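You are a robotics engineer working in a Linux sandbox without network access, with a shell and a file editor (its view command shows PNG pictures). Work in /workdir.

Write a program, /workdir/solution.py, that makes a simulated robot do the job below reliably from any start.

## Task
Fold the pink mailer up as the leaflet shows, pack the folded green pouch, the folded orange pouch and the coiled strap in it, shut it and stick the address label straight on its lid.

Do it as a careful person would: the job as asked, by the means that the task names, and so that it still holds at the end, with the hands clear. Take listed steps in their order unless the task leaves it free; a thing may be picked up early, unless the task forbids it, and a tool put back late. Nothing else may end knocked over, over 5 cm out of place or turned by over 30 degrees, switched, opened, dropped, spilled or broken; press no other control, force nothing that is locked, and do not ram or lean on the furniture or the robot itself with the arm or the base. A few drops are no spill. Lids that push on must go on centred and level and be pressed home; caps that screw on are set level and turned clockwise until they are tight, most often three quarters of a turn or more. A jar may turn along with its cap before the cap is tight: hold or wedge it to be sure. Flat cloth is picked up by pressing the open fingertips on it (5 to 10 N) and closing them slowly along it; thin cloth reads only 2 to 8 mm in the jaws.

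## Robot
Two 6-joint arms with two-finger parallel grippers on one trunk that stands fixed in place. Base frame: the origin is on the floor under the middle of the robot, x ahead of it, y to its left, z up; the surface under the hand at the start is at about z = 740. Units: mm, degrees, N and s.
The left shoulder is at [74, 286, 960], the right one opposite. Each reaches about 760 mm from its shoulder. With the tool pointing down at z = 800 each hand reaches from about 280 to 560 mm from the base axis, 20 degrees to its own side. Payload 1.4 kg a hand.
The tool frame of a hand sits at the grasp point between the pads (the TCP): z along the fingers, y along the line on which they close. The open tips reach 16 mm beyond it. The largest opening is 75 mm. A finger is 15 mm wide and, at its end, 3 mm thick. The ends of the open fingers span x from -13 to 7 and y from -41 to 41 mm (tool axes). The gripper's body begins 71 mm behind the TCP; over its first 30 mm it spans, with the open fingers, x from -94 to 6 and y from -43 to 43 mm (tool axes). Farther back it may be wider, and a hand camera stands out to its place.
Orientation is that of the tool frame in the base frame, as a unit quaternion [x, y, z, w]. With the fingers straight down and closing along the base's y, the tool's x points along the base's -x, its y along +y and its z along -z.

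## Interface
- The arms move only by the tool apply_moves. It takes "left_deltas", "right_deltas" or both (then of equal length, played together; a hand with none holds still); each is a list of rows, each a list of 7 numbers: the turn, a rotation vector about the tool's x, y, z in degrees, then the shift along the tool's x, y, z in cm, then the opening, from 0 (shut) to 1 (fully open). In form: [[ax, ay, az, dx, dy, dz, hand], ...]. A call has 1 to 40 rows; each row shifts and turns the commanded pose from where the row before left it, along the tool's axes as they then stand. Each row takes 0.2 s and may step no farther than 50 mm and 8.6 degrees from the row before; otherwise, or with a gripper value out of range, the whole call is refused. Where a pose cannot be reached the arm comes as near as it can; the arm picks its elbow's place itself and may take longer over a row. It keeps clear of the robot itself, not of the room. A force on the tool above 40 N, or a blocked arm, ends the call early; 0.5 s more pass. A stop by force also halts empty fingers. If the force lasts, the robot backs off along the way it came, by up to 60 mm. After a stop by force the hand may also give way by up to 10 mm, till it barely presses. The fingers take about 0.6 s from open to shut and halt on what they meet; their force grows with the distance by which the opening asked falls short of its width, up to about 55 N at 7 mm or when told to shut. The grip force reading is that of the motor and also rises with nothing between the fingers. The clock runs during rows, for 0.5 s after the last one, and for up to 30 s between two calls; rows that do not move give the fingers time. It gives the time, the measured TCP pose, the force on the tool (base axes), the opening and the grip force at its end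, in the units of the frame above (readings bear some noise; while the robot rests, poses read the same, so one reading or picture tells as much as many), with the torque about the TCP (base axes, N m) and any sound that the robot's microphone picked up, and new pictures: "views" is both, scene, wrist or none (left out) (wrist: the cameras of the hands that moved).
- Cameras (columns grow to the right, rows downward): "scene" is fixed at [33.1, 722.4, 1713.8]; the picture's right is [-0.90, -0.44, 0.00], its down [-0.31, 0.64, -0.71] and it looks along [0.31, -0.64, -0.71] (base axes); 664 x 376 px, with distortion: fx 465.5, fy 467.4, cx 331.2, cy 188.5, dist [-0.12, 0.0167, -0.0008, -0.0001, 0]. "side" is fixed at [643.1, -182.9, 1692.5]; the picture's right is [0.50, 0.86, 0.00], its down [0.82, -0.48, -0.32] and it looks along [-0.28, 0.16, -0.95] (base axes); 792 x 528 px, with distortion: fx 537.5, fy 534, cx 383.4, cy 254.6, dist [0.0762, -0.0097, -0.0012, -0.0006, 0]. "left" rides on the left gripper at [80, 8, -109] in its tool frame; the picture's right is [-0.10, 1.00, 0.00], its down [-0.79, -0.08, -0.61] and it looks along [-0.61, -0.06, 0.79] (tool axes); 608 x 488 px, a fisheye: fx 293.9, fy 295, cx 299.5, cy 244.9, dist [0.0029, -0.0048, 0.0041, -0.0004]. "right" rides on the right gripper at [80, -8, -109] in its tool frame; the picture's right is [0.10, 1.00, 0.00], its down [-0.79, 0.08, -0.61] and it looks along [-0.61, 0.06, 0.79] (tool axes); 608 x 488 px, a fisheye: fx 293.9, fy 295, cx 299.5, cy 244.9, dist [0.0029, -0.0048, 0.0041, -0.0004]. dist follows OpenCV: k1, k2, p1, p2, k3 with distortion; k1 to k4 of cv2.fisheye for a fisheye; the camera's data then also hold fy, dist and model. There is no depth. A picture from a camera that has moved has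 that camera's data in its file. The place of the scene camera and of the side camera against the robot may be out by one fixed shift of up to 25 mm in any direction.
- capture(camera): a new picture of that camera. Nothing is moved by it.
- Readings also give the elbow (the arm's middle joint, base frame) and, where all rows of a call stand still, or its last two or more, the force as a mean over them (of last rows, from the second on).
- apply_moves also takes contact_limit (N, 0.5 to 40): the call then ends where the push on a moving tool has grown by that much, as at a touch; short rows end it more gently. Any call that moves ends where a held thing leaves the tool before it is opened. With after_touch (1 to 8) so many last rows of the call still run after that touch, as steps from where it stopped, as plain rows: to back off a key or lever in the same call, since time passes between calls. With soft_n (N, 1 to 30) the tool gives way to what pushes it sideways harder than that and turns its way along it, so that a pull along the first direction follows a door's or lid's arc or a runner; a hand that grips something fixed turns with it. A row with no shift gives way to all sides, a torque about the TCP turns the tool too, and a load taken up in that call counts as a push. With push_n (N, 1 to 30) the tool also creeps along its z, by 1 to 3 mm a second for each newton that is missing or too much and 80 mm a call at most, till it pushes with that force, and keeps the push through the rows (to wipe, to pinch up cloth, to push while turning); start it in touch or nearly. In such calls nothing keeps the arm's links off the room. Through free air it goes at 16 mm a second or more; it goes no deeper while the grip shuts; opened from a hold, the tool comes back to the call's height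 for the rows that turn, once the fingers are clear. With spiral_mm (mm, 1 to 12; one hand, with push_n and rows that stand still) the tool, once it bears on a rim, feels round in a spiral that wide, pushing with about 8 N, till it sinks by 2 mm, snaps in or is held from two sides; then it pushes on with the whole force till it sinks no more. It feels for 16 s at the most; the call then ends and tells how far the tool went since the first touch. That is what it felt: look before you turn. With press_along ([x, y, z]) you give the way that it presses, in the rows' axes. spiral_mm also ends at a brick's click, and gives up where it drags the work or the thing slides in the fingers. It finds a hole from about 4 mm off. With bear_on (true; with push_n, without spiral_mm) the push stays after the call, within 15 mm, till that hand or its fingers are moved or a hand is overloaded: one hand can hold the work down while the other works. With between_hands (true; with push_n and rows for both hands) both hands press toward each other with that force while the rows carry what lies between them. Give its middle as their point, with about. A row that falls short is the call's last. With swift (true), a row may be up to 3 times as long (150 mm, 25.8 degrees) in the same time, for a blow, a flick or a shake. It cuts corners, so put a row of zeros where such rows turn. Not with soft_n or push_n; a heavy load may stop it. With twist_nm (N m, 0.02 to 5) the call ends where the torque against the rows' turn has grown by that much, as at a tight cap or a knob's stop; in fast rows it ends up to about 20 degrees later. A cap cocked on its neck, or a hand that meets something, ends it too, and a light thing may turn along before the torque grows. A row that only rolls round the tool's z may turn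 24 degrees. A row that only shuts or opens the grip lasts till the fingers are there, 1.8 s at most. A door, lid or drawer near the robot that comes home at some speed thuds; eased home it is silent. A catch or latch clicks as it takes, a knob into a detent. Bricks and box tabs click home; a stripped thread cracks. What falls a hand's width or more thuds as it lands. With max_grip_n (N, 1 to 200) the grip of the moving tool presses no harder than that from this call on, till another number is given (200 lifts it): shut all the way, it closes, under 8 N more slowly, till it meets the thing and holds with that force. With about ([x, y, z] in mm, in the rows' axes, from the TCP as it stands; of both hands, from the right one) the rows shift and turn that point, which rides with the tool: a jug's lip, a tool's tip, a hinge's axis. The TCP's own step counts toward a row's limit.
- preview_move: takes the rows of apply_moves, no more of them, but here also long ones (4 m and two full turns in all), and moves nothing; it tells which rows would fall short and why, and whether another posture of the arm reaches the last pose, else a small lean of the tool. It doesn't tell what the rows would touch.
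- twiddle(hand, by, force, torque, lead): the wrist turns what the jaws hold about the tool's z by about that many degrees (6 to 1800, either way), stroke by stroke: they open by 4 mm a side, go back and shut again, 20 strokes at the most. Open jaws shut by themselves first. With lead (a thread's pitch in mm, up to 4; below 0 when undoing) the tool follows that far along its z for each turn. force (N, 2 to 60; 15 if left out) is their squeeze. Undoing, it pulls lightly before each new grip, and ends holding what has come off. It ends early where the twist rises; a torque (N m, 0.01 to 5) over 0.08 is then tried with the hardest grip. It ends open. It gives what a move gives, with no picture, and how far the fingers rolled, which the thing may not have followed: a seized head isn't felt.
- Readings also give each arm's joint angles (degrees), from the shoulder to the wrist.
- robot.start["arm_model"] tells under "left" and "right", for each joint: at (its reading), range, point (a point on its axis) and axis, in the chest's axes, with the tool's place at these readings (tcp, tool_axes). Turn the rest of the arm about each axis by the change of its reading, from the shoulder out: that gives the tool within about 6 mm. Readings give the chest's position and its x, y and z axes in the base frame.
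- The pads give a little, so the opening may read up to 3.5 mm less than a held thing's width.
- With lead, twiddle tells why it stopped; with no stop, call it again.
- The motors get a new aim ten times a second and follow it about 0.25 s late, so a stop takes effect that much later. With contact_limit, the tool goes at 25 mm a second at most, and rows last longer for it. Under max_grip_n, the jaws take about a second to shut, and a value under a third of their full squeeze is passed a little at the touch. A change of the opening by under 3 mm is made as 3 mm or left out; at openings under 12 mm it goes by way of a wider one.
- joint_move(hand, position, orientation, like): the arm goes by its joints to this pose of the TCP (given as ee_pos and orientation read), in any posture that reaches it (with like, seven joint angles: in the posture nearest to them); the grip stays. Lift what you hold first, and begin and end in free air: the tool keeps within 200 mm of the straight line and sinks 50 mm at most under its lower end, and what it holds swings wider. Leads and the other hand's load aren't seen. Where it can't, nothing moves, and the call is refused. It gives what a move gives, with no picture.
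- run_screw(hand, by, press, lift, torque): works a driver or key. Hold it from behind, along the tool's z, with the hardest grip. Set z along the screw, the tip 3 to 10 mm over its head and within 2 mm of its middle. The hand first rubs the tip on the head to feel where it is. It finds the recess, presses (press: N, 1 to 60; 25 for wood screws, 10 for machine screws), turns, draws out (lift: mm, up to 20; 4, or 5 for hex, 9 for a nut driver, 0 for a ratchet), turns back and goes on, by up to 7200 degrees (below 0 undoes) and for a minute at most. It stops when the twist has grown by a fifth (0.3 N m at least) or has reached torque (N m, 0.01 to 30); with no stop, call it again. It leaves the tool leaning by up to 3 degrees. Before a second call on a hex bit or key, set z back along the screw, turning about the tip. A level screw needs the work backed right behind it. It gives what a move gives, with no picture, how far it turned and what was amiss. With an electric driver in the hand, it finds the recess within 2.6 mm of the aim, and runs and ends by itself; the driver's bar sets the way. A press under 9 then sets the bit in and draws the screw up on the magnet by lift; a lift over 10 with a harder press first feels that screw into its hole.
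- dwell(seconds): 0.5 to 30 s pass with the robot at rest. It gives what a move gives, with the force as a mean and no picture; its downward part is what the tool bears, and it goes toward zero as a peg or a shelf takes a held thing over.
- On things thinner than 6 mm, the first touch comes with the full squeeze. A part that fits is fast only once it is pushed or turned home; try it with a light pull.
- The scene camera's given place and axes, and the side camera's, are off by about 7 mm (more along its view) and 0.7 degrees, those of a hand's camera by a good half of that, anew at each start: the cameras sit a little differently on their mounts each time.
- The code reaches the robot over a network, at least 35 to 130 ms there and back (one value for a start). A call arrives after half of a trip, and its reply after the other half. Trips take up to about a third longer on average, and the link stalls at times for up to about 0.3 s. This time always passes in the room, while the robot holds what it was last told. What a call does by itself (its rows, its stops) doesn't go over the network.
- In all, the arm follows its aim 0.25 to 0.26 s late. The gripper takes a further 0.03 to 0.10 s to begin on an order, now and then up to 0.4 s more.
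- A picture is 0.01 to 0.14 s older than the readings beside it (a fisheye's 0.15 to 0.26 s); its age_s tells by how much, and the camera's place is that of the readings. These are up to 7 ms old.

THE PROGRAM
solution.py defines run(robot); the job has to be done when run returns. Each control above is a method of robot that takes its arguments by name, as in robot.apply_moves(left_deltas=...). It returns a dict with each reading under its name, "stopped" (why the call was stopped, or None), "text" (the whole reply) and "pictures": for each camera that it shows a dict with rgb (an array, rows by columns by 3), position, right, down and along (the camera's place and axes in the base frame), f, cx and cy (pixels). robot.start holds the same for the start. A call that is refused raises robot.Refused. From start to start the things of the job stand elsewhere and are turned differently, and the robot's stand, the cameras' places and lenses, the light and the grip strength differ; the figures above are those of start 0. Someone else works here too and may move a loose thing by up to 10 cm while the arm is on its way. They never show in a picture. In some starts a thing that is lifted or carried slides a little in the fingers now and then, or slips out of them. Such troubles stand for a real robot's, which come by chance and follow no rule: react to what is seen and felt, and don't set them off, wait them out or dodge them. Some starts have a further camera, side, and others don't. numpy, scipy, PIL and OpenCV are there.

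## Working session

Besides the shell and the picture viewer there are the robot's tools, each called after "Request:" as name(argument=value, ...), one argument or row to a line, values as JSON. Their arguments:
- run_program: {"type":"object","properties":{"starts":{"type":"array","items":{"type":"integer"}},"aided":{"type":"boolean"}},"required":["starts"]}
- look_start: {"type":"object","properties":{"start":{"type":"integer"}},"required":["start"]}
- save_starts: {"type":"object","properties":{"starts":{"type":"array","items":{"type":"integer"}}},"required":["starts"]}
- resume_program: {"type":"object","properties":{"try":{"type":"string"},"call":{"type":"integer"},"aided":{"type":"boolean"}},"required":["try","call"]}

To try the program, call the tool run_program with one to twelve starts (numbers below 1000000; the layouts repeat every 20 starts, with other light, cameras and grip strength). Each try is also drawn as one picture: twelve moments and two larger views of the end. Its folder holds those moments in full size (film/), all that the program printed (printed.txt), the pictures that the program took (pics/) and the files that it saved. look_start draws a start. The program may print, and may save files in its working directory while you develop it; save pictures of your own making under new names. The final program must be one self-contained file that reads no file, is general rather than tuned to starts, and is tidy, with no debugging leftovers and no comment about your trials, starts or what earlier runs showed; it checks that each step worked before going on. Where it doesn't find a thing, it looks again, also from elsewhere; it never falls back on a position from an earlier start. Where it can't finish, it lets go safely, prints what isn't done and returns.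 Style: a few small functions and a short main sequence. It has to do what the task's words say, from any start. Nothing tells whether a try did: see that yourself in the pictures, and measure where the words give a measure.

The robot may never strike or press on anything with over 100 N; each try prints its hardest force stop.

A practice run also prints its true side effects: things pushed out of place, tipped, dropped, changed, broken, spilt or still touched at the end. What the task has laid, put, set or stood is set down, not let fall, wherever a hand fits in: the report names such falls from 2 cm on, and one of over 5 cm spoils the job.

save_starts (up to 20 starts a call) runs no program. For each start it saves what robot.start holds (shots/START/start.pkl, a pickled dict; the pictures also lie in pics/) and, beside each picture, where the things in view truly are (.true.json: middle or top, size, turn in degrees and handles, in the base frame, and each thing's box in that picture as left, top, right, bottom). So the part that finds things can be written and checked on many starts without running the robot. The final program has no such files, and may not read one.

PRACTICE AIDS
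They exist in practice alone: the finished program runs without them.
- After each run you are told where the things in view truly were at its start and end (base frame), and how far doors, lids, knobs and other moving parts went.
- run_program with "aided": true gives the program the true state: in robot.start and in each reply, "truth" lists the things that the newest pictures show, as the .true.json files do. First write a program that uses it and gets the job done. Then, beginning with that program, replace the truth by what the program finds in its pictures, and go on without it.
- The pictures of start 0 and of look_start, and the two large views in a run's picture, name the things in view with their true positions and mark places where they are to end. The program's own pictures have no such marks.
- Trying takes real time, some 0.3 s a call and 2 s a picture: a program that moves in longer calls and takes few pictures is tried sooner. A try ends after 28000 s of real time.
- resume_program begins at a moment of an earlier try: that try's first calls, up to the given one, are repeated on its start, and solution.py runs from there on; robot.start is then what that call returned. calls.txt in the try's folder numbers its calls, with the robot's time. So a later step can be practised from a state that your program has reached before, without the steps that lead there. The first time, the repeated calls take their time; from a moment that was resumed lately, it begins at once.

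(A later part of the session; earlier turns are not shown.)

```bash
cd /workdir; cat src/b_vision.py
```

```text
# ---------------------------------------------------------------- seeing

def project(picture, points):
    """Pixels of points given in the camera's frame."""
    x, y, z = np.moveaxis(points, -1, 0)
    k = picture["dist"]
    if picture.get("model") == "fisheye":
        r = np.hypot(x, y) + 1e-9
        t = np.arctan2(r, z)
        t2 = np.minimum(t * t, 2.2)
        scale = t * (1 + t2 * (k[0] + t2 * (k[1] + t2 * (k[2] + t2 * k[3])))) / r
        u, v = x * scale, y * scale
    else:
        a, b = x / np.maximum(z, 1), y / np.maximum(z, 1)
        r2 = np.minimum(a * a + b * b, 2)
        scale = 1 + r2 * (k[0] + r2 * (k[1] + r2 * k[4]))
        u = a * scale + 2 * k[2] * a * b + k[3] * (r2 + 2 * a * a)
        v = b * scale + k[2] * (r2 + 2 * b * b) + 2 * k[3] * a * b
    return np.stack([picture["f"] * u + picture["cx"], picture["fy"] * v + picture["cy"]], -1)


def sample(image, pixels):
    return cv2.remap(image, np.float32(pixels[..., 0]), np.float32(pixels[..., 1]), cv2.INTER_LINEAR)


class View:
    """A picture, its camera's pose, and the pixels that the arms leave clear."""

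    def __init__(self, picture, camera, solids=()):
        self.picture, self.camera = picture, camera
        hidden = np.zeros(picture["rgb"].shape[:2], np.uint8)
        for solid in solids:
            a, b = np.triu_indices(len(solid), 1)
            points = place(inv(camera), np.linspace(solid[a], solid[b], 5).reshape(-1, 3))
            points = points[points[:, 2] > 0.1 * np.linalg.norm(points, axis=1)]
            if len(points) > 2:
                cv2.fillConvexPoly(hidden, cv2.convexHull(np.int32(project(picture, points))), 1)
        if picture.get("model") == "fisheye":
            rows, columns = np.indices(hidden.shape)
            hidden[np.hypot(columns - picture["cx"], rows - picture["cy"]) > 1.07 * picture["f"]] = 1
        self.clear = 1 - cv2.dilate(hidden, np.ones((9, 9)))

    def pixels(self, points):
        return project(self.picture, place(inv(self.camera), points))

    def smooth(self):
        return cv2.GaussianBlur(np.float32(self.picture["rgb"]), (0, 0), 0.8)

    def magenta(self):
        """About linear in how much of a pixel the card covers, also where it is over-exposed."""
        rgb = self.smooth()
        return rgb @ np.float32([1, -2, 1]) + np.maximum(rgb[..., 1] - 170, 0)

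    def colours(self):
        """Red against green, blue against green and brightness, all as logarithms."""
        red, green, blue = cv2.split(np.log(self.smooth() + 8))
        return red - green, blue - green, green

    def evidence(self, kind):
        """From -1 to 1 for each pixel, how much it looks like this kind of thing; 0 where it is hidden."""
        return np.clip(kind(*self.colours()), -1, 1) * self.clear

    def plan(self, image, plane, radius, step):
        """The image as it falls on a plane, as a square map with u along its columns."""
        ticks = np.arange(-radius, radius + 0.1, step)
        u, v = np.meshgrid(ticks, ticks)
        return sample(np.float32(image), self.pixels(place(plane, np.dstack([u, v, 0 * u]))))

    def silhouette(self, box, angles, shrink=1):
        mask = np.zeros(self.clear[::shrink, ::shrink].shape, np.uint8)
        rims = panel_rims(angles)
        pixels = np.int32(self.pixels(place(box, np.vstack(rims))) * (16 / shrink))
        for outline in np.split(pixels, np.cumsum([len(r) for r in rims[:-1]])):
            cv2.fillPoly(mask, [outline], 1, shift=4)
        return mask


def pink(red, blue, light):
    """Pink card; where it is over-exposed it fades to white, which counts a little."""
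    least = np.clip(0.17 - 0.3 * (light - 4.9), 0.05, 0.17)
    white = np.minimum((light - 5.27) / 0.05, (red + blue + 0.04) / 0.03)
    return np.maximum(np.minimum(red + blue - least, red - 0.75 * least) / 0.07, np.minimum(white, 0.35))


def paper(red, blue, light):
    return np.minimum((light - 4.75) / 0.25, (0.17 - red - blue) / 0.07)


def cream(red, blue, light):
    return np.minimum((light - 4.8) / 0.3, (-0.08 - blue) / 0.08)


def wood(red, blue, light):
    """The table top: the warmest colour that fills much of the picture."""
    warm = red - blue
    usual = np.percentile(warm[(light > 3.4) & (warm > 0.25)], 85)
    return np.minimum(warm - max(0.76 * usual, 0.42), 0.15 - red - blue) / 0.04


def green(red, blue, light):
    return np.minimum(-0.1 - red, 0.3 - blue) / 0.12


def orange(red, blue, light):
    return (red - blue - 0.95) / 0.3


def navy(red, blue, light):
    return (blue - 0.25) / 0.1


def slate(red, blue, light):
    return np.minimum(0.08 - red, 4.75 - light) / 0.1


# A thing's look: its patches as colour and polygons, their height, and the turns that differ.
Look = namedtuple("Look", "patches height turns")
ENDS = rectangle(-48, -12, -23, 23), rectangle(12, 48, -23, 23)
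BAND = rectangle(-11, 11, -24, 24)
LOOKS = {
    "mailer": Look([(pink, [panel[3] for panel in PANELS.values()])], CARD, 360),
    "green pouch": Look([(green, ENDS[:1]), (cream, [BAND]), (green, ENDS[1:])], 14, 180),
    "orange pouch": Look([(orange, ENDS[:1]), (cream, [BAND]), (pink, ENDS[1:])], 14, 360),
    "strap": Look([(navy, [[20 * polar(a) for a in range(0, 360, 20)]])], 12, 1),
    "label": Look([(paper, [rectangle(-30, 30, -40, 40)]), (slate, [rectangle(-58, 58, 42, 100)])], 75, 360),
}


def find(name, views, plane, radius, step, turns=None, patches=None):
    """The best place for a thing on a plane: a score up to 1 and its pose."""
    patches = LOOKS[name].patches[:patches]
    level = plane @ pose(p=(0, 0, LOOKS[name].height))
    size = int(max(np.linalg.norm(o, axis=1).max() for _, outlines in patches for o in outlines) / step) + 6
    reach = (int(radius / step) + size) * step
    seen = np.maximum(sum(view.plan(view.clear, level, reach, step) for view in views), 1)
    maps = {kind: sum(view.plan(view.evidence(kind), level, reach, step) for view in views) / seen for kind in dict(patches)}
    found = []
    for turn in np.arange(0, LOOKS[name].turns, 6) if turns is None else turns:
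        scores = 0
        for kind, outlines in patches:
            inside = np.zeros((2 * size + 1,) * 2, np.uint8)
            for outline in outlines:
                cv2.fillPoly(inside, [np.int32((np.array(outline) @ rot(Z, turn)[:2, :2].T / step + size) * 16)], 1, shift=4)
            around = cv2.dilate(inside, cv2.getStructuringElement(cv2.MORPH_ELLIPSE, (9, 9))) - inside
            template = np.float32(inside / inside.sum() - around / around.sum()) / (2 * len(patches))
            scores = scores + cv2.matchTemplate(maps[kind], template, cv2.TM_CCORR)
        _, score, _, spot = cv2.minMaxLoc(scores)
        found.append((score, *(np.array(spot) - int(radius / step)) * step, turn))
    score, u, v, turn = max(found)
    return score, plane @ flat(u, v, turn, 0)


def find_exactly(name, views, plane, radius):
    score, rough = find(name, views, plane, radius, 3 if radius < 200 else 4)
    turns = np.arange(-7, 7.1, 1) if LOOKS[name].turns > 1 else [0]
    return score, find(name, views, rough, 8, 1, turns, 1 if name == "label" else None)[1]


def find_edges(view, magenta, pixels, normals, radius):
    """Along each normal, how far out the pink ends, and whether it clearly does."""
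    reach = np.arange(-radius - 3, radius + 3.1, 0.5)
    lines = pixels[:, None] + reach[:, None] * normals[:, None]
    profile = sample(magenta[1], lines)
    seen = sample(np.float32(view.clear), lines) > 0.99
    drop = cv2.GaussianBlur(profile[:, :-6] - profile[:, 6:], (5, 1), 1) * seen[:, :-6] * seen[:, 6:]
    best = np.argmax(drop * (1 - 0.5 * (reach[3:-3] / (radius + 2)) ** 2), 1)
    offset = reach[3:-3][best]
    level = sample(magenta[0], pixels[:, None] + (offset[:, None] + np.arange(-3, 3.1, 0.5))[..., None] * normals[:, None])
    high, low = level[:, :2].mean(1, keepdims=True), level[:, -2:].mean(1, keepdims=True)
    offset = offset + (np.clip((level - low) / np.maximum(high - low, 1e-3), 0, 1).sum(1) - 6.5) / 2
    return offset, drop[np.arange(len(best)), best] > 0.7


def outline_points(view, box, angles):
    """The rim points that lie on the mailer's visible outline, with their outward normals in the picture."""
    frames, rims = panel_frames(angles), panel_rims(angles)
    points = place(box, np.vstack(rims))
    ahead = place(box, np.vstack([np.roll(r, -1, 0) for r in rims]))
    faces = np.vstack([np.tile((box @ frames[name])[:3, 2], (len(RIMS[name]), 1)) for name in PANELS])
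    pixels = view.pixels(points)
    along = view.pixels(ahead) - pixels
    normals = along[:, ::-1] * (1, -1) / (np.linalg.norm(along, axis=1, keepdims=True) + 1e-9)
    shape = np.float32(view.silhouette(box, angles))
    out, within = (sample(shape, pixels[:, None] + sign * np.array([[3.0], [6.0]]) * normals[:, None]).max(1) for sign in (1, -1))
    normals[within < out] *= -1
    bulge = np.abs(((view.pixels(points + faces * CARD / 2) - pixels) * normals).sum(1))
    clear = sample(np.float32(view.clear), pixels[:, None] + np.array([[-4.0], [4.0]]) * normals[:, None]).min(1) > 0.99
    chosen = np.flatnonzero((np.minimum(out, within) < 0.01) & clear & (np.linalg.norm(along, axis=1) > 1))
    return chosen, pixels[chosen], normals[chosen], bulge[chosen]


def fit_outline(view, box, angles, loose, camera_sigma, box_sigma, radii):
    """Fit camera, mailer and loose creases to the pink outline; also tell how many of its points agree."""
    magenta = view.magenta(), np.clip(pink(*view.colours()), -1, 1)
    sigma = np.r_[np.repeat(camera_sigma, 3), box_sigma, box_sigma, box_sigma / 2, [5.0] * len(loose)]
    x = prior = np.zeros(len(sigma))
    camera, agree, total = view.camera, 0, 1

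    def state(x):
        return camera @ nudge(x), box @ flat(*x[6:9], 0), {**angles, **{n: angles[n] + d for n, d in zip(loose, x[9:])}}

    for radius in radii:
        view.camera, *now = state(x)
        chosen, pixels, normals, bulge = outline_points(view, *now)
        if len(chosen) < 20:
            break
        offset, sharp = find_edges(view, magenta, pixels, normals, radius)
        target = (pixels * normals).sum(1) + offset - bulge

        def errors(x):
            eye, frame, folds = state(x)
            seen = project(view.picture, place(inv(eye) @ frame, np.vstack(panel_rims(folds))[chosen]))
            return ((seen * normals).sum(1) - target)[sharp] / 1.5

        x, left = regress(errors, x, prior, sigma, max(radius / 8, 0.7))
        agree, total = (np.abs(left) < 1.3).sum(), len(chosen)
    view.camera = camera
    return (*state(x), agree, agree / total)


def search_mailer(view, box, angles, unsure, steps):
    """Move the mailer and its unsure creases till its silhouette covers the pink best."""
    evidence = np.ascontiguousarray(view.evidence(pink)[::2, ::2])

    def cover(frame, folds):
        return float((evidence * view.silhouette(frame, folds, 2)).sum())

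    def swing(folds):
        for name, (low, high) in unsure.items():
            trials = [{**folds, name: a} for a in (folds[name], *np.arange(low, high + 1, 5.0))]
            folds = max(trials, key=lambda f: cover(box, f) - 0.5 * abs(f[name] - angles[name]))
        return folds

    folds = swing(angles)
    for step, count in steps:
        shifts = np.arange(-count, count + 1) * step
        trials = [box @ flat(u, v, turn, 0) for u in shifts for v in shifts for turn in (0, -step / 2, step / 2)]
        box = max(trials, key=lambda frame: cover(frame, folds))
    return box, swing(folds)


def finger_edges():
    """Points on the edges of the open fingertips, each with a second point on the edge and one inside."""
    edges = []
    for a, b, inside in (((7, 40.3, 15), (7, 44.1, -7), (7, 37.5, 0)), ((7, 38.1, 16), (7, 39.7, 16), (7, 38.5, 0)),
                         ((6, 37.5, 16), (-5, 37.5, 16), (7, 40.5, 0))):
        edges += [np.array([p, p + 0.01 * np.subtract(b, a), inside]) * (1, s, 1) for p in np.linspace(a, b, 8) for s in (1, -1)]
    return np.array(edges)


def find_mount(arm, views):
    """The hand camera's pose on the tool, from where the open fingers stand out against the pink card."""
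    magenta, edges = np.mean([view.magenta() for view in views], 0), finger_edges()

    def seen(shift):
        point, ahead, inside = np.moveaxis(project(views[0].picture, place(inv(arm.mount), edges - shift)), 1, 0)
        normals = (ahead - point)[:, ::-1] * (1, -1) / np.linalg.norm(ahead - point, axis=1, keepdims=True)
        return point, normals * np.sign(((point - inside) * normals).sum(1, keepdims=True))

    def profile(shift, reach):
        point, normals = seen(shift)
        return sample(magenta, point[:, None] + np.array(reach)[:, None] * normals[:, None])

    ticks = np.arange(-12, 12.1, 2)
    shift = max(np.array(block(ticks, ticks, ticks[::2])), key=lambda s: np.diff(profile(s, (-1.5, 1.5))).mean())
    for _ in range(5):
        point, normals = seen(shift)
        level = profile(shift, np.arange(-2.5, 2.6, 0.5))
        low, high = level[:, :2].mean(1, keepdims=True), level[:, -2:].mean(1, keepdims=True)
        offset = (5.5 - np.clip((level - low) / np.maximum(high - low, 1e-3), 0, 1).sum(1)) / 2
        shift = regress(lambda s: ((seen(s)[0] - point) * normals).sum(1) - offset, shift, 0, np.full(3, 6.0), 1.5)[0]
    return pose(p=shift) @ arm.mount
```

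```bash
cd /workdir; cat src/c_job.py
```

```text
# ---------------------------------------------------------------- moving and looking

def wrench(T, force, point=TIP):
    """A force at a point of the hand, as force and torque about the tool."""
    return np.r_[force, np.cross(T[:3, :3] @ point / 1000, force)]


def unloaded(way):
    return way._replace(load=NO_LOAD)


def raised(way, height):
    return way._replace(pose=pose(p=height * Z) @ way.pose, load=NO_LOAD)


def withdrawn(way, distance):
    return way._replace(pose=way.pose @ pose(p=-distance * Z), load=NO_LOAD)


class Job:
    """The robot, and all that is known about the things on the table."""

    def __init__(self, robot):
        self.robot, self.reading = robot, robot.start
        self.arms = {s: Arm(robot.start, s) for s in (RIGHT, LEFT)}
        self.box, self.angles, self.fixed = None, dict(FLAT), set()
        self.sightings, self.views, self.things = [], [], {}
        self.done, self.clicks = set(), 0
        self.table = self.stations = None

    def call(self, control, **arguments):
        try:
            reply = getattr(self.robot, control)(**arguments)
        except self.robot.Refused as refusal:
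            raise Trouble(f"{control} was refused: {refusal}")
        self.reading = {**self.reading, **reply}
        self.clicks += sum(line.count("click") for line in reply["text"].split("\n") if line.startswith("heard"))
        for arm in self.arms.values():
            rough = np.array(self.reading[arm.name + "_joint angles"])[JOINTS]
            arm.joints = arm.inverse(read_pose(self.reading, arm.name), rough)[0]
        return reply

    def gap(self, s):
        return self.reading[self.arms[s].name + "_finger_gap"]

    def tip(self, s):
        """Where the fingertips are in the mailer's frame, mirrored for the left hand."""
        return place(inv(self.box) @ self.arms[s].true_pose(), TIP) * (s, 1, 1)

    def way(self, s, point, along, camera=NEAR, gap=0, force=(0, 0, 0), pad=None, depth=0, share=1, frame=None):
        """A way point with the fingertips at a point; with pad, the one fingertip on that side."""
        frame, mirror = self.box if frame is None else frame, np.array([s, 1.0, 1.0])
        R, tip = aim(mirror * along, mirror * camera), TIP - depth * Z
        if pad is not None:
            tip = tip + Y * gap / 2 * np.sign(R[:, 1] @ (mirror * pad))
        T = frame @ pose(R, mirror * point - R @ tip)
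        return Way(T, gap, wrench(T, frame[:3, :3] @ (mirror * force), tip * (1, share, 1)))

    def move(self, routes, speed=150, spin=38, **options):
        """Take one or both hands through their way points."""
        aims, joints = [], {s: self.arms[s].joints for s in routes}
        for ways in zip(*routes.values()):
            legs = {s: (self.arms[s].goal, way) for s, way in zip(routes, ways)}
            count = int(np.ceil(max(max(*np.divide(apart(a.pose, b.pose), (speed / 5, spin / 5)),
                                        np.linalg.norm(b.load[:3] - a.load[:3]) / 3, 0.5) for a, b in legs.values()) - 1e-6))
            for t in np.arange(1, count + 1) / count:
                aims.append({})
                for s, (a, b) in legs.items():
                    arm = self.arms[s]
                    arm.goal = Way(blend(a.pose, b.pose, t), a.gap + (b.gap - a.gap) * t, a.load + (b.load - a.load) * t)
                    joints[s] = arm.joints_for(arm.goal, joints[s])
                    aims[-1][s] = arm.nearest(joints[s]), arm.goal.gap
        self.play(aims, options)

    def bridge(self, aims):
        """Put aims in between wherever one row cannot get from one to the next."""
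        last, rows = {s: arm.command for s, arm in self.arms.items()}, []
        for aimed in aims:
            count = int(max(np.divide(apart(last[s], T), (48, 8.4)).max() for s, (T, _) in aimed.items())) + 1
            rows += [{s: (blend(last[s], T, k / count), gap) for s, (T, gap) in aimed.items()} for k in range(1, count + 1)]
            last.update({s: T for s, (T, _) in aimed.items()})
        return rows

    def play(self, aims, options):
        """Send the aims as rows; go on after a harmless stop or a row that fell short."""
        hitches = 0
        while aims:
            aims, rows = self.bridge(aims), {}
            for aimed in aims[:40]:
                for s, (T, gap) in aimed.items():
                    arm = self.arms[s]
                    step, arm.command, arm.gap = inv(arm.command) @ T, T, gap
                    row = [*rotvec(step[:3, :3]), *step[:3, 3] / 10, np.clip(gap / 75, 0, 1)]
                    rows.setdefault(arm.name + "_deltas", []).append([float(x) for x in row])
            reply = self.call("apply_moves", **rows, **options)
            fault = re.search(r"(?:stopped in|out of reach[^\n]*?) row (\d+)", reply["text"])
            if not fault and not reply["stopped"]:
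                aims = aims[40:]
                continue
            wanted = {s: (arm.command, arm.gap) for s, arm in self.arms.items()}
            for s, arm in self.arms.items():
                if reply["stopped"] or s in aims[0]:
                    self.take_bearings(arm, not reply["stopped"])
            hitches += 1
            if not fault or hitches > 6 or reply["stopped"] and "left the tool" not in reply["stopped"]:
                raise Trouble(reply["stopped"] or "a pose is out of reach")
            row = int(fault.group(1)) - 1 if reply["stopped"] else int(fault.group(1)) + hitches - 1
            aims = [{**wanted, **aimed} if reply["stopped"] else aimed for aimed in aims[row:] or aims[-1:] * (hitches < 2)]

    def take_bearings(self, arm, tell_robot):
        """Make the measured pose the commanded one."""
        arm.command = read_pose(self.reading, arm.name)
        if tell_robot:
            self.call("joint_move", hand=arm.name, position=list(self.reading[arm.name + "_ee_pos"]),
                      orientation=list(self.reading[arm.name + "_orientation"]),
                      like=list(self.reading[arm.name + "_joint angles"]))

    def go(self, s, *ways, **options):
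        self.move({s: ways}, **options)

    def travel(self, s, way, **options):
        """Go to a way point in free air, turning the way that the joints can follow."""
        arm = self.arms[s]
        start, end = arm.inverse(arm.goal.pose, arm.joints)[0], arm.inverse(way.pose)[0]
        between = [pose(arm.forward(start + (end - start) * t)[0][:3, :3], blend(arm.goal.pose, way.pose, t)[:3, 3])
                   for t in ((1 / 3, 2 / 3) if apart(arm.goal.pose, way.pose)[1] > 60 else ())]
        self.go(s, *[Way(T, way.gap, NO_LOAD) for T in between], way, speed=220, spin=41, **options)

    def push(self, s, ways, speed=50, share=1.0, spin=35):
        """Move one hand while the other, which holds the mailer down, takes up the sideways push."""
        holder = self.arms[-s].goal

        def counter(way):
            side = -share * way.load[:2]
            side = side * min(1, 6 / (np.linalg.norm(side) + 1e-6))
            return holder._replace(load=wrench(holder.pose, np.r_[side, holder.load[2]]))

        self.move({s: ways, -s: [counter(way) for way in ways]}, speed, spin)

    def wait(self, seconds, s=RIGHT):
        self.go(s, *[self.arms[s].goal] * int(seconds * 5))

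    def view(self, s):
        """A picture from a hand's camera, once the arm has come to rest."""
        arm, other = self.arms[s], self.arms[-s]
        for _ in range(8):
            before = arm.true_pose()
            self.wait(0.2, s)
            if np.divide(apart(before, arm.true_pose()), (1.2, 0.25)).max() < 1:
                break
        picture = self.call("capture", camera=arm.name)["pictures"][arm.name]
        return View(picture, arm.true_pose() @ arm.camera, arm.solids(self.gap(s))[2:-2] + other.solids(self.gap(-s)))

    def fixed_views(self):
        solids = [part for s, arm in self.arms.items() for part in arm.solids(self.gap(s))]
        pictures = [self.call("capture", camera=name)["pictures"][name]
                    for name in ("scene", "side") if name in self.robot.start["pictures"]]
        return [View(picture, camera_pose(picture), solids) for picture in pictures]

    def rest_way(self, s):
        """Beside the mailer, out of the other hand's way, with the camera on it."""
        x, y = self.box[:2, 3]
        v = max(min(0, 310 - x), -70)
        along = slant(35, np.degrees(np.arctan2(20 - v, 170)))
        return self.way(s, (175, v, 140), along, -along * (1, 1, 0), frame=flat(x, y, -90))

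    def rest(self, s):
        way = self.rest_way(s)
        distance, angle = apart(self.arms[s].goal.pose, way.pose)
        if distance > 25 or angle > 10:
            self.travel(s, way, max_grip_n=200)

    def look(self, s, unsure=None):
        """From the hand's place of rest, measure where the mailer is and how far its creases are folded."""
        unsure = unsure or {}
        wider = {n: (a - 30, a + 30) for n, a in self.angles.items() if a and n not in self.fixed}
        for side, steps, swing in ((s, ((8, 2), (3, 1)), unsure), (s, ((28, 4), (12, 1), (5, 1)), {**wider, **unsure}),
                                   (-s, ((28, 4), (12, 1), (5, 1)), {**wider, **unsure})):
            if side != s and self.arms[side].goal.load.any():
                break
            self.rest(side)
            view = self.view(side)
            box, angles = search_mailer(view, self.box, self.angles, swing, steps)
            loose = [n for n in CREASES if (angles[n] or n in swing) and n not in self.fixed]
            _, box, angles, count, share = fit_outline(view, box, angles, loose, (1.0, 0.25), 20.0, (10, 6, 4, 3))
            if count > 50 and share > 0.6:
                self.box, self.angles = box, angles
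                return
        raise Trouble("the mailer is not seen clearly")

    def let_go(self):
        """Unload both hands, free what they pinch and draw them back from the work."""
        for s, arm in self.arms.items():
            self.take_bearings(arm, False)
            arm.goal = Way(arm.true_pose(), arm.gap, NO_LOAD)
        for s, arm in sorted(self.arms.items(), key=lambda item: -item[1].goal.pose[2, 3]):
            try:
                self.take_bearings(arm, True)
            except Trouble:
                pass
            if self.box is None or apart(arm.goal.pose, self.rest_way(s).pose)[0] < 30:
                continue
            loose = arm.goal._replace(gap=min(75, self.gap(s) + 12) if self.gap(s) > 1.5 else 0)
            self.go(s, loose, loose, loose, withdrawn(loose, 50), speed=60, max_grip_n=200)
            u, v, z = self.tip(s)
            self.go(s, raised(arm.goal, max(0, 125 - z)), speed=80)
            if v > 35 and u < 190:
                self.go(s, arm.goal._replace(pose=pose(p=s * (190 - u) * self.box[:3, 0]) @ arm.goal.pose), speed=80)
            self.rest(s)


def until(job, what, done, step, *arguments, tries=3):
    """Do a step till it has worked; after trouble, let go and look anew."""
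    for _ in range(tries):
        if done():
            return
        try:
            step(job, *arguments)
        except Trouble as trouble:
            print(f"{what}: {trouble}")
            job.let_go()
            job.look(RIGHT, {n: (a - 60, a + 60) for n, a in job.angles.items() if a and n not in job.fixed})
    if not done():
        raise Trouble(f"could not {what}")


# ---------------------------------------------------------------- getting to know the table

def park(job, s):
    job.travel(s, job.way(s, (400, 0, 210), -Z, gap=75, frame=flat(310, 0, -90)))


def viewpoints(job, s, count):
    """Varied way points from which the camera sees the flat blank behind the open fingers."""
    arm, random, ways = job.arms[s], np.random.default_rng(len(job.sightings)), []
    sight = unit(TIP - arm.mount[:3, 3])
    for roll in np.linspace(95, -25, count):
        for attempt in range(200):
            target = place(job.box, (random.uniform(-70, 70), random.uniform(0, 150), 0))
            bearing = np.degrees(np.arctan2(*(target - arm.points[0])[1::-1]))
            R = (rot(Z, bearing) @ rot(Y, random.uniform(-45, 8)) @ rot(X, random.uniform(-30, 30))
                 @ rot(Z, s * (roll + random.uniform(-1, 1) * attempt / 2)) @ np.diag([-1.0, 1, -1]))
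            ray = R @ sight
            tip = target - ray * random.uniform(95, 170) / max(-ray[2], 0.01)
            way = Way(pose(R, tip - R @ TIP), 75, NO_LOAD)
            hand = place(way.pose, np.vstack(hand_parts(75)))
            if ray[2] < -0.5 and hand[:, 0].max() < 560 and (s * hand[:, 1]).max() < 270 and arm.reaches(way):
                ways.append(way)
                break
    return ways


def solve_errors(job, sightings):
    """Both arms' errors and the blank's places that explain the sightings best; also how far each is off."""
    arms, size = list(job.arms.values()), len(ERROR_MEAN)
    places = {key: box for _, _, _, key, box in sightings}
    torques = [job.arms[s].weight_torques(q) for s, q, *_ in sightings]

    def errors(x):
        own = dict(zip(job.arms, x[:2 * size].reshape(2, -1)))
        boxes = {key: box @ flat(*d, 0) for (key, box), d in zip(places.items(), x[2 * size:].reshape(-1, 3))}
        misses = [inv(boxes[key] @ eye @ inv(job.arms[s].camera)) @ job.arms[s].true_pose(q, own[s], torque)
                  for (s, q, eye, key, _), torque in zip(sightings, torques)]
        return np.concatenate([np.r_[miss[:3, 3], 4 * rotvec(miss[:3, :3])] for miss in misses])

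    prior = np.r_[ERROR_MEAN, ERROR_MEAN, np.zeros(3 * len(places))]
    sigma = np.r_[ERROR_SIGMA, ERROR_SIGMA, np.full(3 * len(places), 50.0)]
    x = prior
    for tolerance in (50, 10, 4):
        x, left = regress(errors, x, prior, sigma, tolerance)
    for arm, own in zip(arms, x[:2 * size].reshape(2, -1)):
        arm.errors = own
        arm.goal = arm.goal._replace(pose=arm.true_pose())
    job.box = list(places.values())[-1] @ flat(*x[-3:], 0)
    return np.abs(left).reshape(-1, 6).max(1)


def calibrate(job):
    """Learn the arms' errors from pictures of the flat blank, which has to lie still meanwhile."""
    for _ in range(3):
        sightings, views, key = [], [], job.reading["time_s"]
        for s, count in ((RIGHT, 5), (LEFT, 5), (RIGHT, 1)):
            park(job, -s)
            for way in viewpoints(job, s, count):
                job.travel(s, way)
                view = job.view(s)
                box, _ = search_mailer(view, job.box, FLAT, {}, ((30, 4), (14, 1), (6, 1)))
                eye, box, _, agree, share = fit_outline(view, box, FLAT, [], (15.0, 4.0), 0.01, (28, 20, 12, 8, 5, 4))
                if agree > 60 and share > 0.7:
                    job.box = box
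                    sightings.append((s, job.arms[s].joints, inv(box) @ eye, key, box))
                    views.append(view)
        if min(sum(s == side for s, *_ in sightings) for side in job.arms) < 3:
            continue
        job.views = job.views[-20:] + list(zip(views, sightings))
        for s, arm in job.arms.items():
            arm.camera = find_mount(arm, [view for view, sighting in job.views if sighting[0] == s])
        if solve_errors(job, job.sightings + sightings)[-len(sightings):].max() < 6:
            job.sightings += sightings
            for view, (s, q, *_) in job.views:
                view.camera = job.arms[s].true_pose(q) @ job.arms[s].camera
            return
    raise Trouble("could not measure the blank")


def overview(job, s, offsets, x=400):
    """Pictures of the table from high up on the hand's own side."""
    views = []
    for u in offsets:
        job.travel(s, job.way(s, (u, 0, 230), lean(np.interp(u, (20, 220), (16, 0)), 12), (0.85, -0.5, 0), gap=75, frame=flat(x, 0, -90)), max_grip_n=200)
        views.append(job.view(s))
    return views


def locate(job, name, views=()):
    """Find a thing anywhere on the table: in these views, else in new ones from elsewhere."""
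    s = LEFT if name == "label" else RIGHT
    for more in (lambda: views, lambda: overview(job, s, (240, 420), 440), job.fixed_views, lambda: overview(job, s, (560, 330), 340)):
        seen = more()
        score, where = find_exactly(name, seen, flat(450, -300 * s, 0), 400) if seen else (0, None)
        if score > 0.4:
            job.things[name] = where
            return
    raise Trouble(f"could not find the {name}")


def survey(job):
    """Find the blank, calibrate on it, then find the other things and the free part of the table."""
    views = [View(picture, camera_pose(picture)) for picture in job.robot.start["pictures"].values()]
    for s in sorted(job.arms, key=lambda s: s * job.arms[s].goal.pose[1, 3]):
        park(job, s)
    score, job.box = find("mailer", views + job.fixed_views(), flat(380, 0, 0), 320, 8)
    if score < 0.25:
        score, job.box = find("mailer", overview(job, RIGHT, (100, 300)), flat(380, 0, 0), 320, 8)
    if score < 0.25:
        raise Trouble("could not find the mailer")
    calibrate(job)
    seen = {}
    for s, offsets in ((RIGHT, (20, 220, 420, 600)), (LEFT, (200, 400))):
        seen[s] = overview(job, s, offsets)
        park(job, s)
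    for name in (*ITEMS, "label"):
        locate(job, name, seen[LEFT if name == "label" else RIGHT])
    job.table = Table(seen[RIGHT] + seen[LEFT] + [view for view, _ in job.views], job.box, job.things)
```

```bash
cd /workdir; cat src/d_place.py
```

```text
# ---------------------------------------------------------------- making room

Item = namedtuple("Item", "half_size u floor")
ITEMS = {"green pouch": Item((48, 23), -25, CARD), "orange pouch": Item((48, 23), -25, CARD + 18),
         "strap": Item((20, 20), 48, CARD)}
# Room that the card and the low hands take up in the mailer's frame, as (u0, u1, v0, v1).
FLAT_ROOM = [(-270, 270, -70, 105), (-155, 155, 105, 225), (-92, 250, 225, 298)]
FOLDING_ROOM = [(-340, 340, -185, -50), (-314, 314, -50, 15), (-278, 278, 15, 205)]
ITEM_ROOM = [(-262, 262, -140, 305)]
FEEDER = (-60, 60, -16, 102)
BLANK = np.vstack([points[::2] for points in RIMS.values()])


def outside(room, frame, points):
    """How far each point lies outside the room's rectangles; below 0 inside."""
    u, v, _ = place(inv(frame), points).T
    return np.min([np.max([u0 - u, u - u1, v0 - v, v - v1], 0) for u0, u1, v0, v1 in room], 0)


class Table:
    """A map of the table top: its near edge, what stands on it, and the spots that are free."""
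    STEP, RADIUS, CENTRE = 6, 720, flat(420, -60, 0)

    def __init__(self, views, box, things):
        ticks = np.arange(-self.RADIUS, self.RADIUS + 0.1, self.STEP)
        cells = place(self.CENTRE, np.dstack([*np.meshgrid(ticks, ticks), np.zeros((len(ticks),) * 2)]))
        maps = np.array([view.plan(view.evidence(wood), self.CENTRE, self.RADIUS, self.STEP) for view in views])
        bare = np.uint8(maps.max(0) > 0.5)
        covered = [place(box, points) for points in RIMS.values()]
        covered += [place(things[name], rim(rectangle(-a, a, -b, b), 50)) for name, ((a, b), *_) in ITEMS.items()]
        for points in covered:
            corners = [np.int32((points - cells[0, 0])[:, :2] / self.STEP + 0.5)]
            cv2.polylines(cv2.fillPoly(bare, corners, 1), corners, True, 1, 5)
        xs, across = cells[0, :, 0], np.abs(cells[:, 0, 1] - box[1, 3] + 100) < 300
        self.edge = xs[(xs < box[0, 3]) & (bare[across].mean(0) < 0.5)].max()
        solid = np.uint8((maps.min(0) < -0.5) & (bare == 0) & (xs > box[0, 3] + 100))
        solid = cv2.morphologyEx(solid, cv2.MORPH_OPEN, np.ones((5, 5)))
        self.feeder = place(things["label"], rim(rectangle(*FEEDER), 10))
        self.obstacles = np.vstack([cells[solid > cv2.erode(solid, np.ones((5, 5)))], self.feeder])
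        free = cv2.erode(cv2.morphologyEx(bare, cv2.MORPH_CLOSE, np.ones((5, 5))), np.ones((19, 19)))
        self.spots = cells[(free > 0) & (xs > self.edge + 60)][::7]

    def intrusion(self, room, frame):
        return max(0, -outside(room, frame, self.obstacles).min())


def choose_stations(job):
    """Where to raise the back wall, while the blank is long, and where to do the rest."""
    table, ys = job.table, np.arange(-180, 61, 15)
    first = {(x, y): 30 * table.intrusion(FLAT_ROOM, flat(x, y, -90)) + 30 * max(0, table.edge + 75 - x) + abs(x - 335)
             for x in np.arange(255, 406, 10) for y in ys}
    second = {(x, y): 20 * table.intrusion(FOLDING_ROOM, flat(x, y, -90)) + 30 * max(0, table.edge + 95 - x) + abs(x - 410)
              for x in np.arange(385, 426, 10) for y in ys}
    pairs = [(a, b) for a in first for b in second if abs(b[1] - a[1]) <= 0.3 * (b[0] - a[0])]
    best = min(pairs, key=lambda p: first[p[0]] + second[p[1]] + 0.3 * (p[1][0] - p[0][0] + abs(p[0][1]) + abs(p[1][1])))
    job.stations = [flat(x, y, -90) for x, y in best]


def slide_path(job):
    """Poses that take the flat blank to its station, with a detour where the straight way is blocked."""
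    start, end = job.box, job.stations[0]
    routes = [[start, end]] + [[start, pose(start[:3, :3], via), pose(end[:3, :3], via), end]
                               for via in block(np.arange(260, 441, 45), np.arange(-200, 101, 50), [TABLE])]
    room = [(-225, 225, -60, 60), (-146, 146, -118, 205), (-85, 85, 205, 283)]

    def poses(route):
        return [blend(a, b, t) for a, b in zip(route, route[1:])
                for t in np.linspace(0, 1, int(np.divide(apart(a, b), (25, 7)).max()) + 2)[1:]]

    def cost(path):
        return len(path) + sum(max(job.table.intrusion(room, T) - 3, 0) + max(job.table.edge + 70 - T[0, 3], 0) for T in path)

    return [start] + min(map(poses, routes), key=cost)


def hold_way(job, s, spot, box, out, z, force=(0, 0, 0)):
    """Shut fingertips at a notch of the blank's rim, leaning as far as the arm needs to get there."""
    point = place(box, (*spot, z)) + out
    radial = (point - job.arms[s].points[0]) * (1, 1, 0)
    along = lean(12) @ flat(0, 0, -90)[:3, :3].T * (1, s, 1) + unit(radial) * np.interp(np.linalg.norm(radial), (420, 580, 660), (0, 0.5, 0.9))
    R = aim(along, np.array([-0.2, -s, 0]))
    T = pose(R, point - R @ TIP)
    return Way(T, 0, wrench(T, np.array(force, float)))


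def slide_blank(job):
    """Set a fingertip in each of two opposite notches and slide the blank along its path as far as they can."""
    path = slide_path(job)

    def stretch(spots):
        for k, box in enumerate(path):
            tips = {s: place(box, (*spot, 0)) for s, spot in spots.items()}
            near_feeder = min(np.linalg.norm(job.table.feeder - tip, axis=1).min() for tip in tips.values()) < 40
            if near_feeder or tips[LEFT][1] - tips[RIGHT][1] < 125 or not all(
                    job.arms[s].reaches(hold_way(job, s, spots[s], box, 0, 0)) for s in spots):
                return k
        return len(path)

    notches = (((104, 120), (-104, 120)), ((0, -111), (86, 226)), ((0, -111), (-86, 226)))
    spots = max(({RIGHT: a, LEFT: b} for pair in notches for a, b in (pair, pair[::-1])), key=stretch)
    path = path[:stretch(spots)]
    if len(path) < 2:
        raise Trouble("no hold on the blank is within reach")

    def both(*steps):
        def way(s, box, out, z, press=0, squeeze=0, before=None):
            inward = box[:3, :3] @ unit([*np.subtract(spots[-s], spots[s]), 0])
            drift = np.zeros(3) if before is None else place(box, (*spots[s], 0)) - place(before, (*spots[s], 0))
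            force = squeeze * inward - press * Z + (0.4 * press + 1) * drift / (np.linalg.norm(drift) + 2)
            return hold_way(job, s, spots[s], box, -out * inward, z, force)
        return {s: [way(s, *step) for step in steps] for s in spots}

    for s, (way,) in both((path[0], 14, 90)).items():
        job.travel(s, way)
    job.move(both((path[0], 14, 15)))
    job.move(both((path[0], 14, 0), (path[0], 14, 0, 9), (path[0], 0, 0, 7, 4.5),
                  *[(box, 0, 0, 7, 3, before) for before, box in zip(path, path[1:])], (path[-1], 0, 0, 7, 3)), 50, 15)
    job.box = path[-1]
    job.move(both((job.box, 4, 0, 2), (job.box, 12, 6), (job.box, 14, 90)), 80)
    job.rest(LEFT)
    job.look(RIGHT)


def at_station(job, station):
    distance, angle = apart(job.box, station)
    return distance < 14 and angle < 5 and job.box[0, 3] - station[0, 3] > -10


# ---------------------------------------------------------------- the things to pack

Grip = namedtuple("Grip", "lean offset tilt opening")


def item_way(job, frame, grip, z, gap):
    """The hand over an item whose u points toward the camera; z counts from where it grips."""
    R = rot(X, grip.tilt)
    height = 4 + 7 * abs(polar(grip.lean)[1]) + gap / 2 * abs(polar(grip.tilt)[1])
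    return job.way(RIGHT, (grip.offset, 0, height + z), R @ lean(grip.lean), R @ OUT, gap, frame=frame)


def choose_grip(job, name, packable):
    """The easiest grip within reach, as a frame on the item and how the hand sits in it; None if there is none."""
    round_item = name == "strap"
    options = block(range(0, 360, 20 if round_item else 180), (0,) if round_item else (0, 12, -12, 24, -24),
                    (14, 22, 6) if packable else (14, 22, 4, 32, 42, -6, -16), (0,) if round_item else (10, 22),
                    (0,) if packable else (0, 8, -8, 14, -14), (75, 62))
    others = [([(-a, a, -b, b)], job.things[other]) for other, ((a, b), *_) in ITEMS.items() if other != name]
    toward = job.arms[RIGHT].points[0] - job.things[name][:3, 3]

    def cost(option):
        heading, skew, leaning, offset, tilt, opening = option
        facing = unit(toward[:2]) @ polar(yaw_of(job.things[name]) + heading + 30)
        return abs(skew) / 12 + abs(leaning - 14) / 12 + offset / 15 + abs(tilt) / 5 + (75 - opening) / 10 - facing / 2

    for heading, skew, *grip in sorted(options, key=cost):
        frame, grip = job.things[name] @ flat(0, 0, heading + skew, 0), Grip(*grip)
        tips = place(frame, block(grip.offset + np.array([-18, 8]), np.array([-1, 1]) * (grip.opening / 2 + 3), [0]))
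        if (all(outside(room, other, tips).min() > 3 for room, other in others)
                and all(job.arms[RIGHT].reaches(item_way(job, frame, grip, z, grip.opening), 6) for z in (0, 70))):
            return frame, grip
    return None


def pick(job, name, packable):
    """Look at an item from close above, grip it, and return its frame and the grip."""
    for _ in range(4):
        choice = choose_grip(job, name, packable)
        if choice is None:
            raise Trouble(f"no grip on the {name} is within reach")
        frame, grip = choice
        job.travel(RIGHT, item_way(job, frame, grip, 75, grip.opening), max_grip_n=200)
        score, seen = find_exactly(name, [job.view(RIGHT)], job.things[name], 130)
        if score < 0.4:
            job.go(RIGHT, raised(job.arms[RIGHT].goal, 80))
            locate(job, name)
            continue
        before, job.things[name] = job.things[name], seen
        turn = 0 if name == "strap" else (yaw_of(inv(before) @ seen) + 90) % 180 - 90
        if apart(before, seen)[0] < 25 and abs(turn) < 12:
            frame = pose(rot(Z, turn) @ frame[:3, :3], seen[:3, 3])
            job.go(RIGHT, *[item_way(job, frame, grip, z, grip.opening) for z in (40, 20)])
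            job.go(RIGHT, item_way(job, frame, grip, 0, grip.opening), speed=60)
            width = 2 * ITEMS[name].half_size[1]
            job.go(RIGHT, *[item_way(job, frame, grip, 0, width)._replace(gap=0)] * 6, max_grip_n=20)
            if holds(job, name):
                return frame, grip
            job.go(RIGHT, *[item_way(job, frame, grip, z, grip.opening) for z in (0, 0, 0, 75)], max_grip_n=200)
    raise Trouble(f"could not grip the {name}")


def holds(job, name):
    return -14 < job.gap(RIGHT) - 2 * ITEMS[name].half_size[1] < 8


def carried(job, name, frame, grip, z):
    return item_way(job, frame, grip, z, 2 * ITEMS[name].half_size[1])._replace(gap=0)


def item_clearance(job, points):
    """How far points are from all that the mailer and the hands will sweep."""
    if "tray" in job.done:
        return outside([(-120, 190, -90, 120)], job.box, points)
    return np.min([outside(ITEM_ROOM, frame, points) for frame in (*slide_path(job)[::2], *job.stations)], 0)


def well_placed(job, name):
    a, b = ITEMS[name].half_size
    corners = place(job.things[name], block((-a, a), (-b, b), [0]))
    return item_clearance(job, corners).min() > 0 and choose_grip(job, name, True) is not None


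def set_aside(job, name):
    """Carry an item low over the table to a free spot from which it can be packed."""
    frame, grip = pick(job, name, False)
    shoulder, spots = job.arms[RIGHT].points[0], job.table.spots
    reach = np.linalg.norm((spots - shoulder)[:, :2], axis=1)
    room = np.min([np.linalg.norm(spots - job.things[other][:3, 3], axis=1) for other in ITEMS if other != name], 0)
    costs = 10 * np.maximum(58 - item_clearance(job, spots), 0) + np.linalg.norm(spots - frame[:3, 3], axis=1) / 4 + np.maximum(reach - 460, 0)
    usable = (room > 105) & (reach < 590) & (spots[:, 1] < job.box[1, 3])
    targets = (flat(*spot[:2], np.degrees(np.arctan2(*(shoulder - spot)[1::-1])) + turn)
               for spot in spots[usable][np.argsort(costs[usable])] for turn in (30, 60))
    target = next((T for T in targets if all(job.arms[RIGHT].reaches(item_way(job, T, g, z, 75), 10)
                                             for g in (grip, Grip(22, 10, 0, 75)) for z in (0, 70))), frame)
    job.go(RIGHT, carried(job, name, frame, grip, 26), speed=80)
    if holds(job, name):
        job.travel(RIGHT, carried(job, name, target, grip, 26))
        job.things[name] = target
    if holds(job, name):
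        job.go(RIGHT, carried(job, name, target, grip, 1), speed=60)
    low = job.arms[RIGHT].goal._replace(gap=grip.opening)
    job.go(RIGHT, low, low, low, raised(low, 80), max_grip_n=200)
    score, seen = find_exactly(name, [job.view(RIGHT)], job.things[name], 130)
    job.things[name] = seen
    if score < 0.4:
        job.go(RIGHT, raised(low, 160))
        locate(job, name)


def make_room(job):
    """Move the items out of the way and slide the blank to where both hands can work on it."""
    choose_stations(job)
    for name in sorted(ITEMS, key=lambda name: job.things[name][1, 3]):
        until(job, f"set the {name} aside", lambda: well_placed(job, name), set_aside, name)
    job.go(RIGHT, raised(job.arms[RIGHT].goal, max(0, 140 - job.tip(RIGHT)[2])))
    job.look(RIGHT)
    until(job, "slide the blank", lambda: at_station(job, job.stations[0]), slide_blank, tries=5)
    calibrate(job)
    job.views = []
    job.rest(RIGHT)


def pack_item(job, name):
    """Set an item down in the tray, with the jaws across it and the hand clear of the lid."""
    if choose_grip(job, name, True) is None:
        set_aside(job, name)
    frame, grip = pick(job, name, True)
    item, tilted = ITEMS[name], grip._replace(tilt=8)
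    spot = job.box @ flat(item.u, 3, 0, item.floor)
    job.go(RIGHT, carried(job, name, frame, grip, 26), speed=80)
    if holds(job, name):
        job.travel(RIGHT, carried(job, name, job.box @ flat(185, -15, 0, 0), tilted, 85))
    if holds(job, name):
        job.go(RIGHT, carried(job, name, job.box @ flat(item.u, -10, 0, 0), tilted, 85))
    if holds(job, name):
        job.go(RIGHT, carried(job, name, spot, tilted, 70 - item.floor), carried(job, name, spot, tilted, 22), speed=80)
        job.go(RIGHT, carried(job, name, spot, tilted, 1), speed=40)
        low = job.arms[RIGHT].goal._replace(gap=job.gap(RIGHT) + 10)
        job.go(RIGHT, low, low, low, low, raised(low, 30), speed=60)
        job.go(RIGHT, item_way(job, spot @ flat(10, -12, 0, 0), tilted, 95 - item.floor, 60), max_grip_n=200)
    else:
        job.go(RIGHT, raised(job.arms[RIGHT].goal, max(0, 100 - job.tip(RIGHT)[2]))._replace(gap=60), max_grip_n=200)
        job.travel(RIGHT, item_way(job, spot @ flat(10, -12, 0, 0), tilted, 95 - item.floor, 60))
    score, seen = find_exactly(name, [job.view(RIGHT)], spot, 90)
    inside = score > 0.25 and outside([(-70, 70, -36, 36)], job.box, seen[None, :3, 3])[0] < 0
    job.look(RIGHT)
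    if inside:
        job.things[name] = seen
        job.done.add(name)
    else:
        locate(job, name)
```

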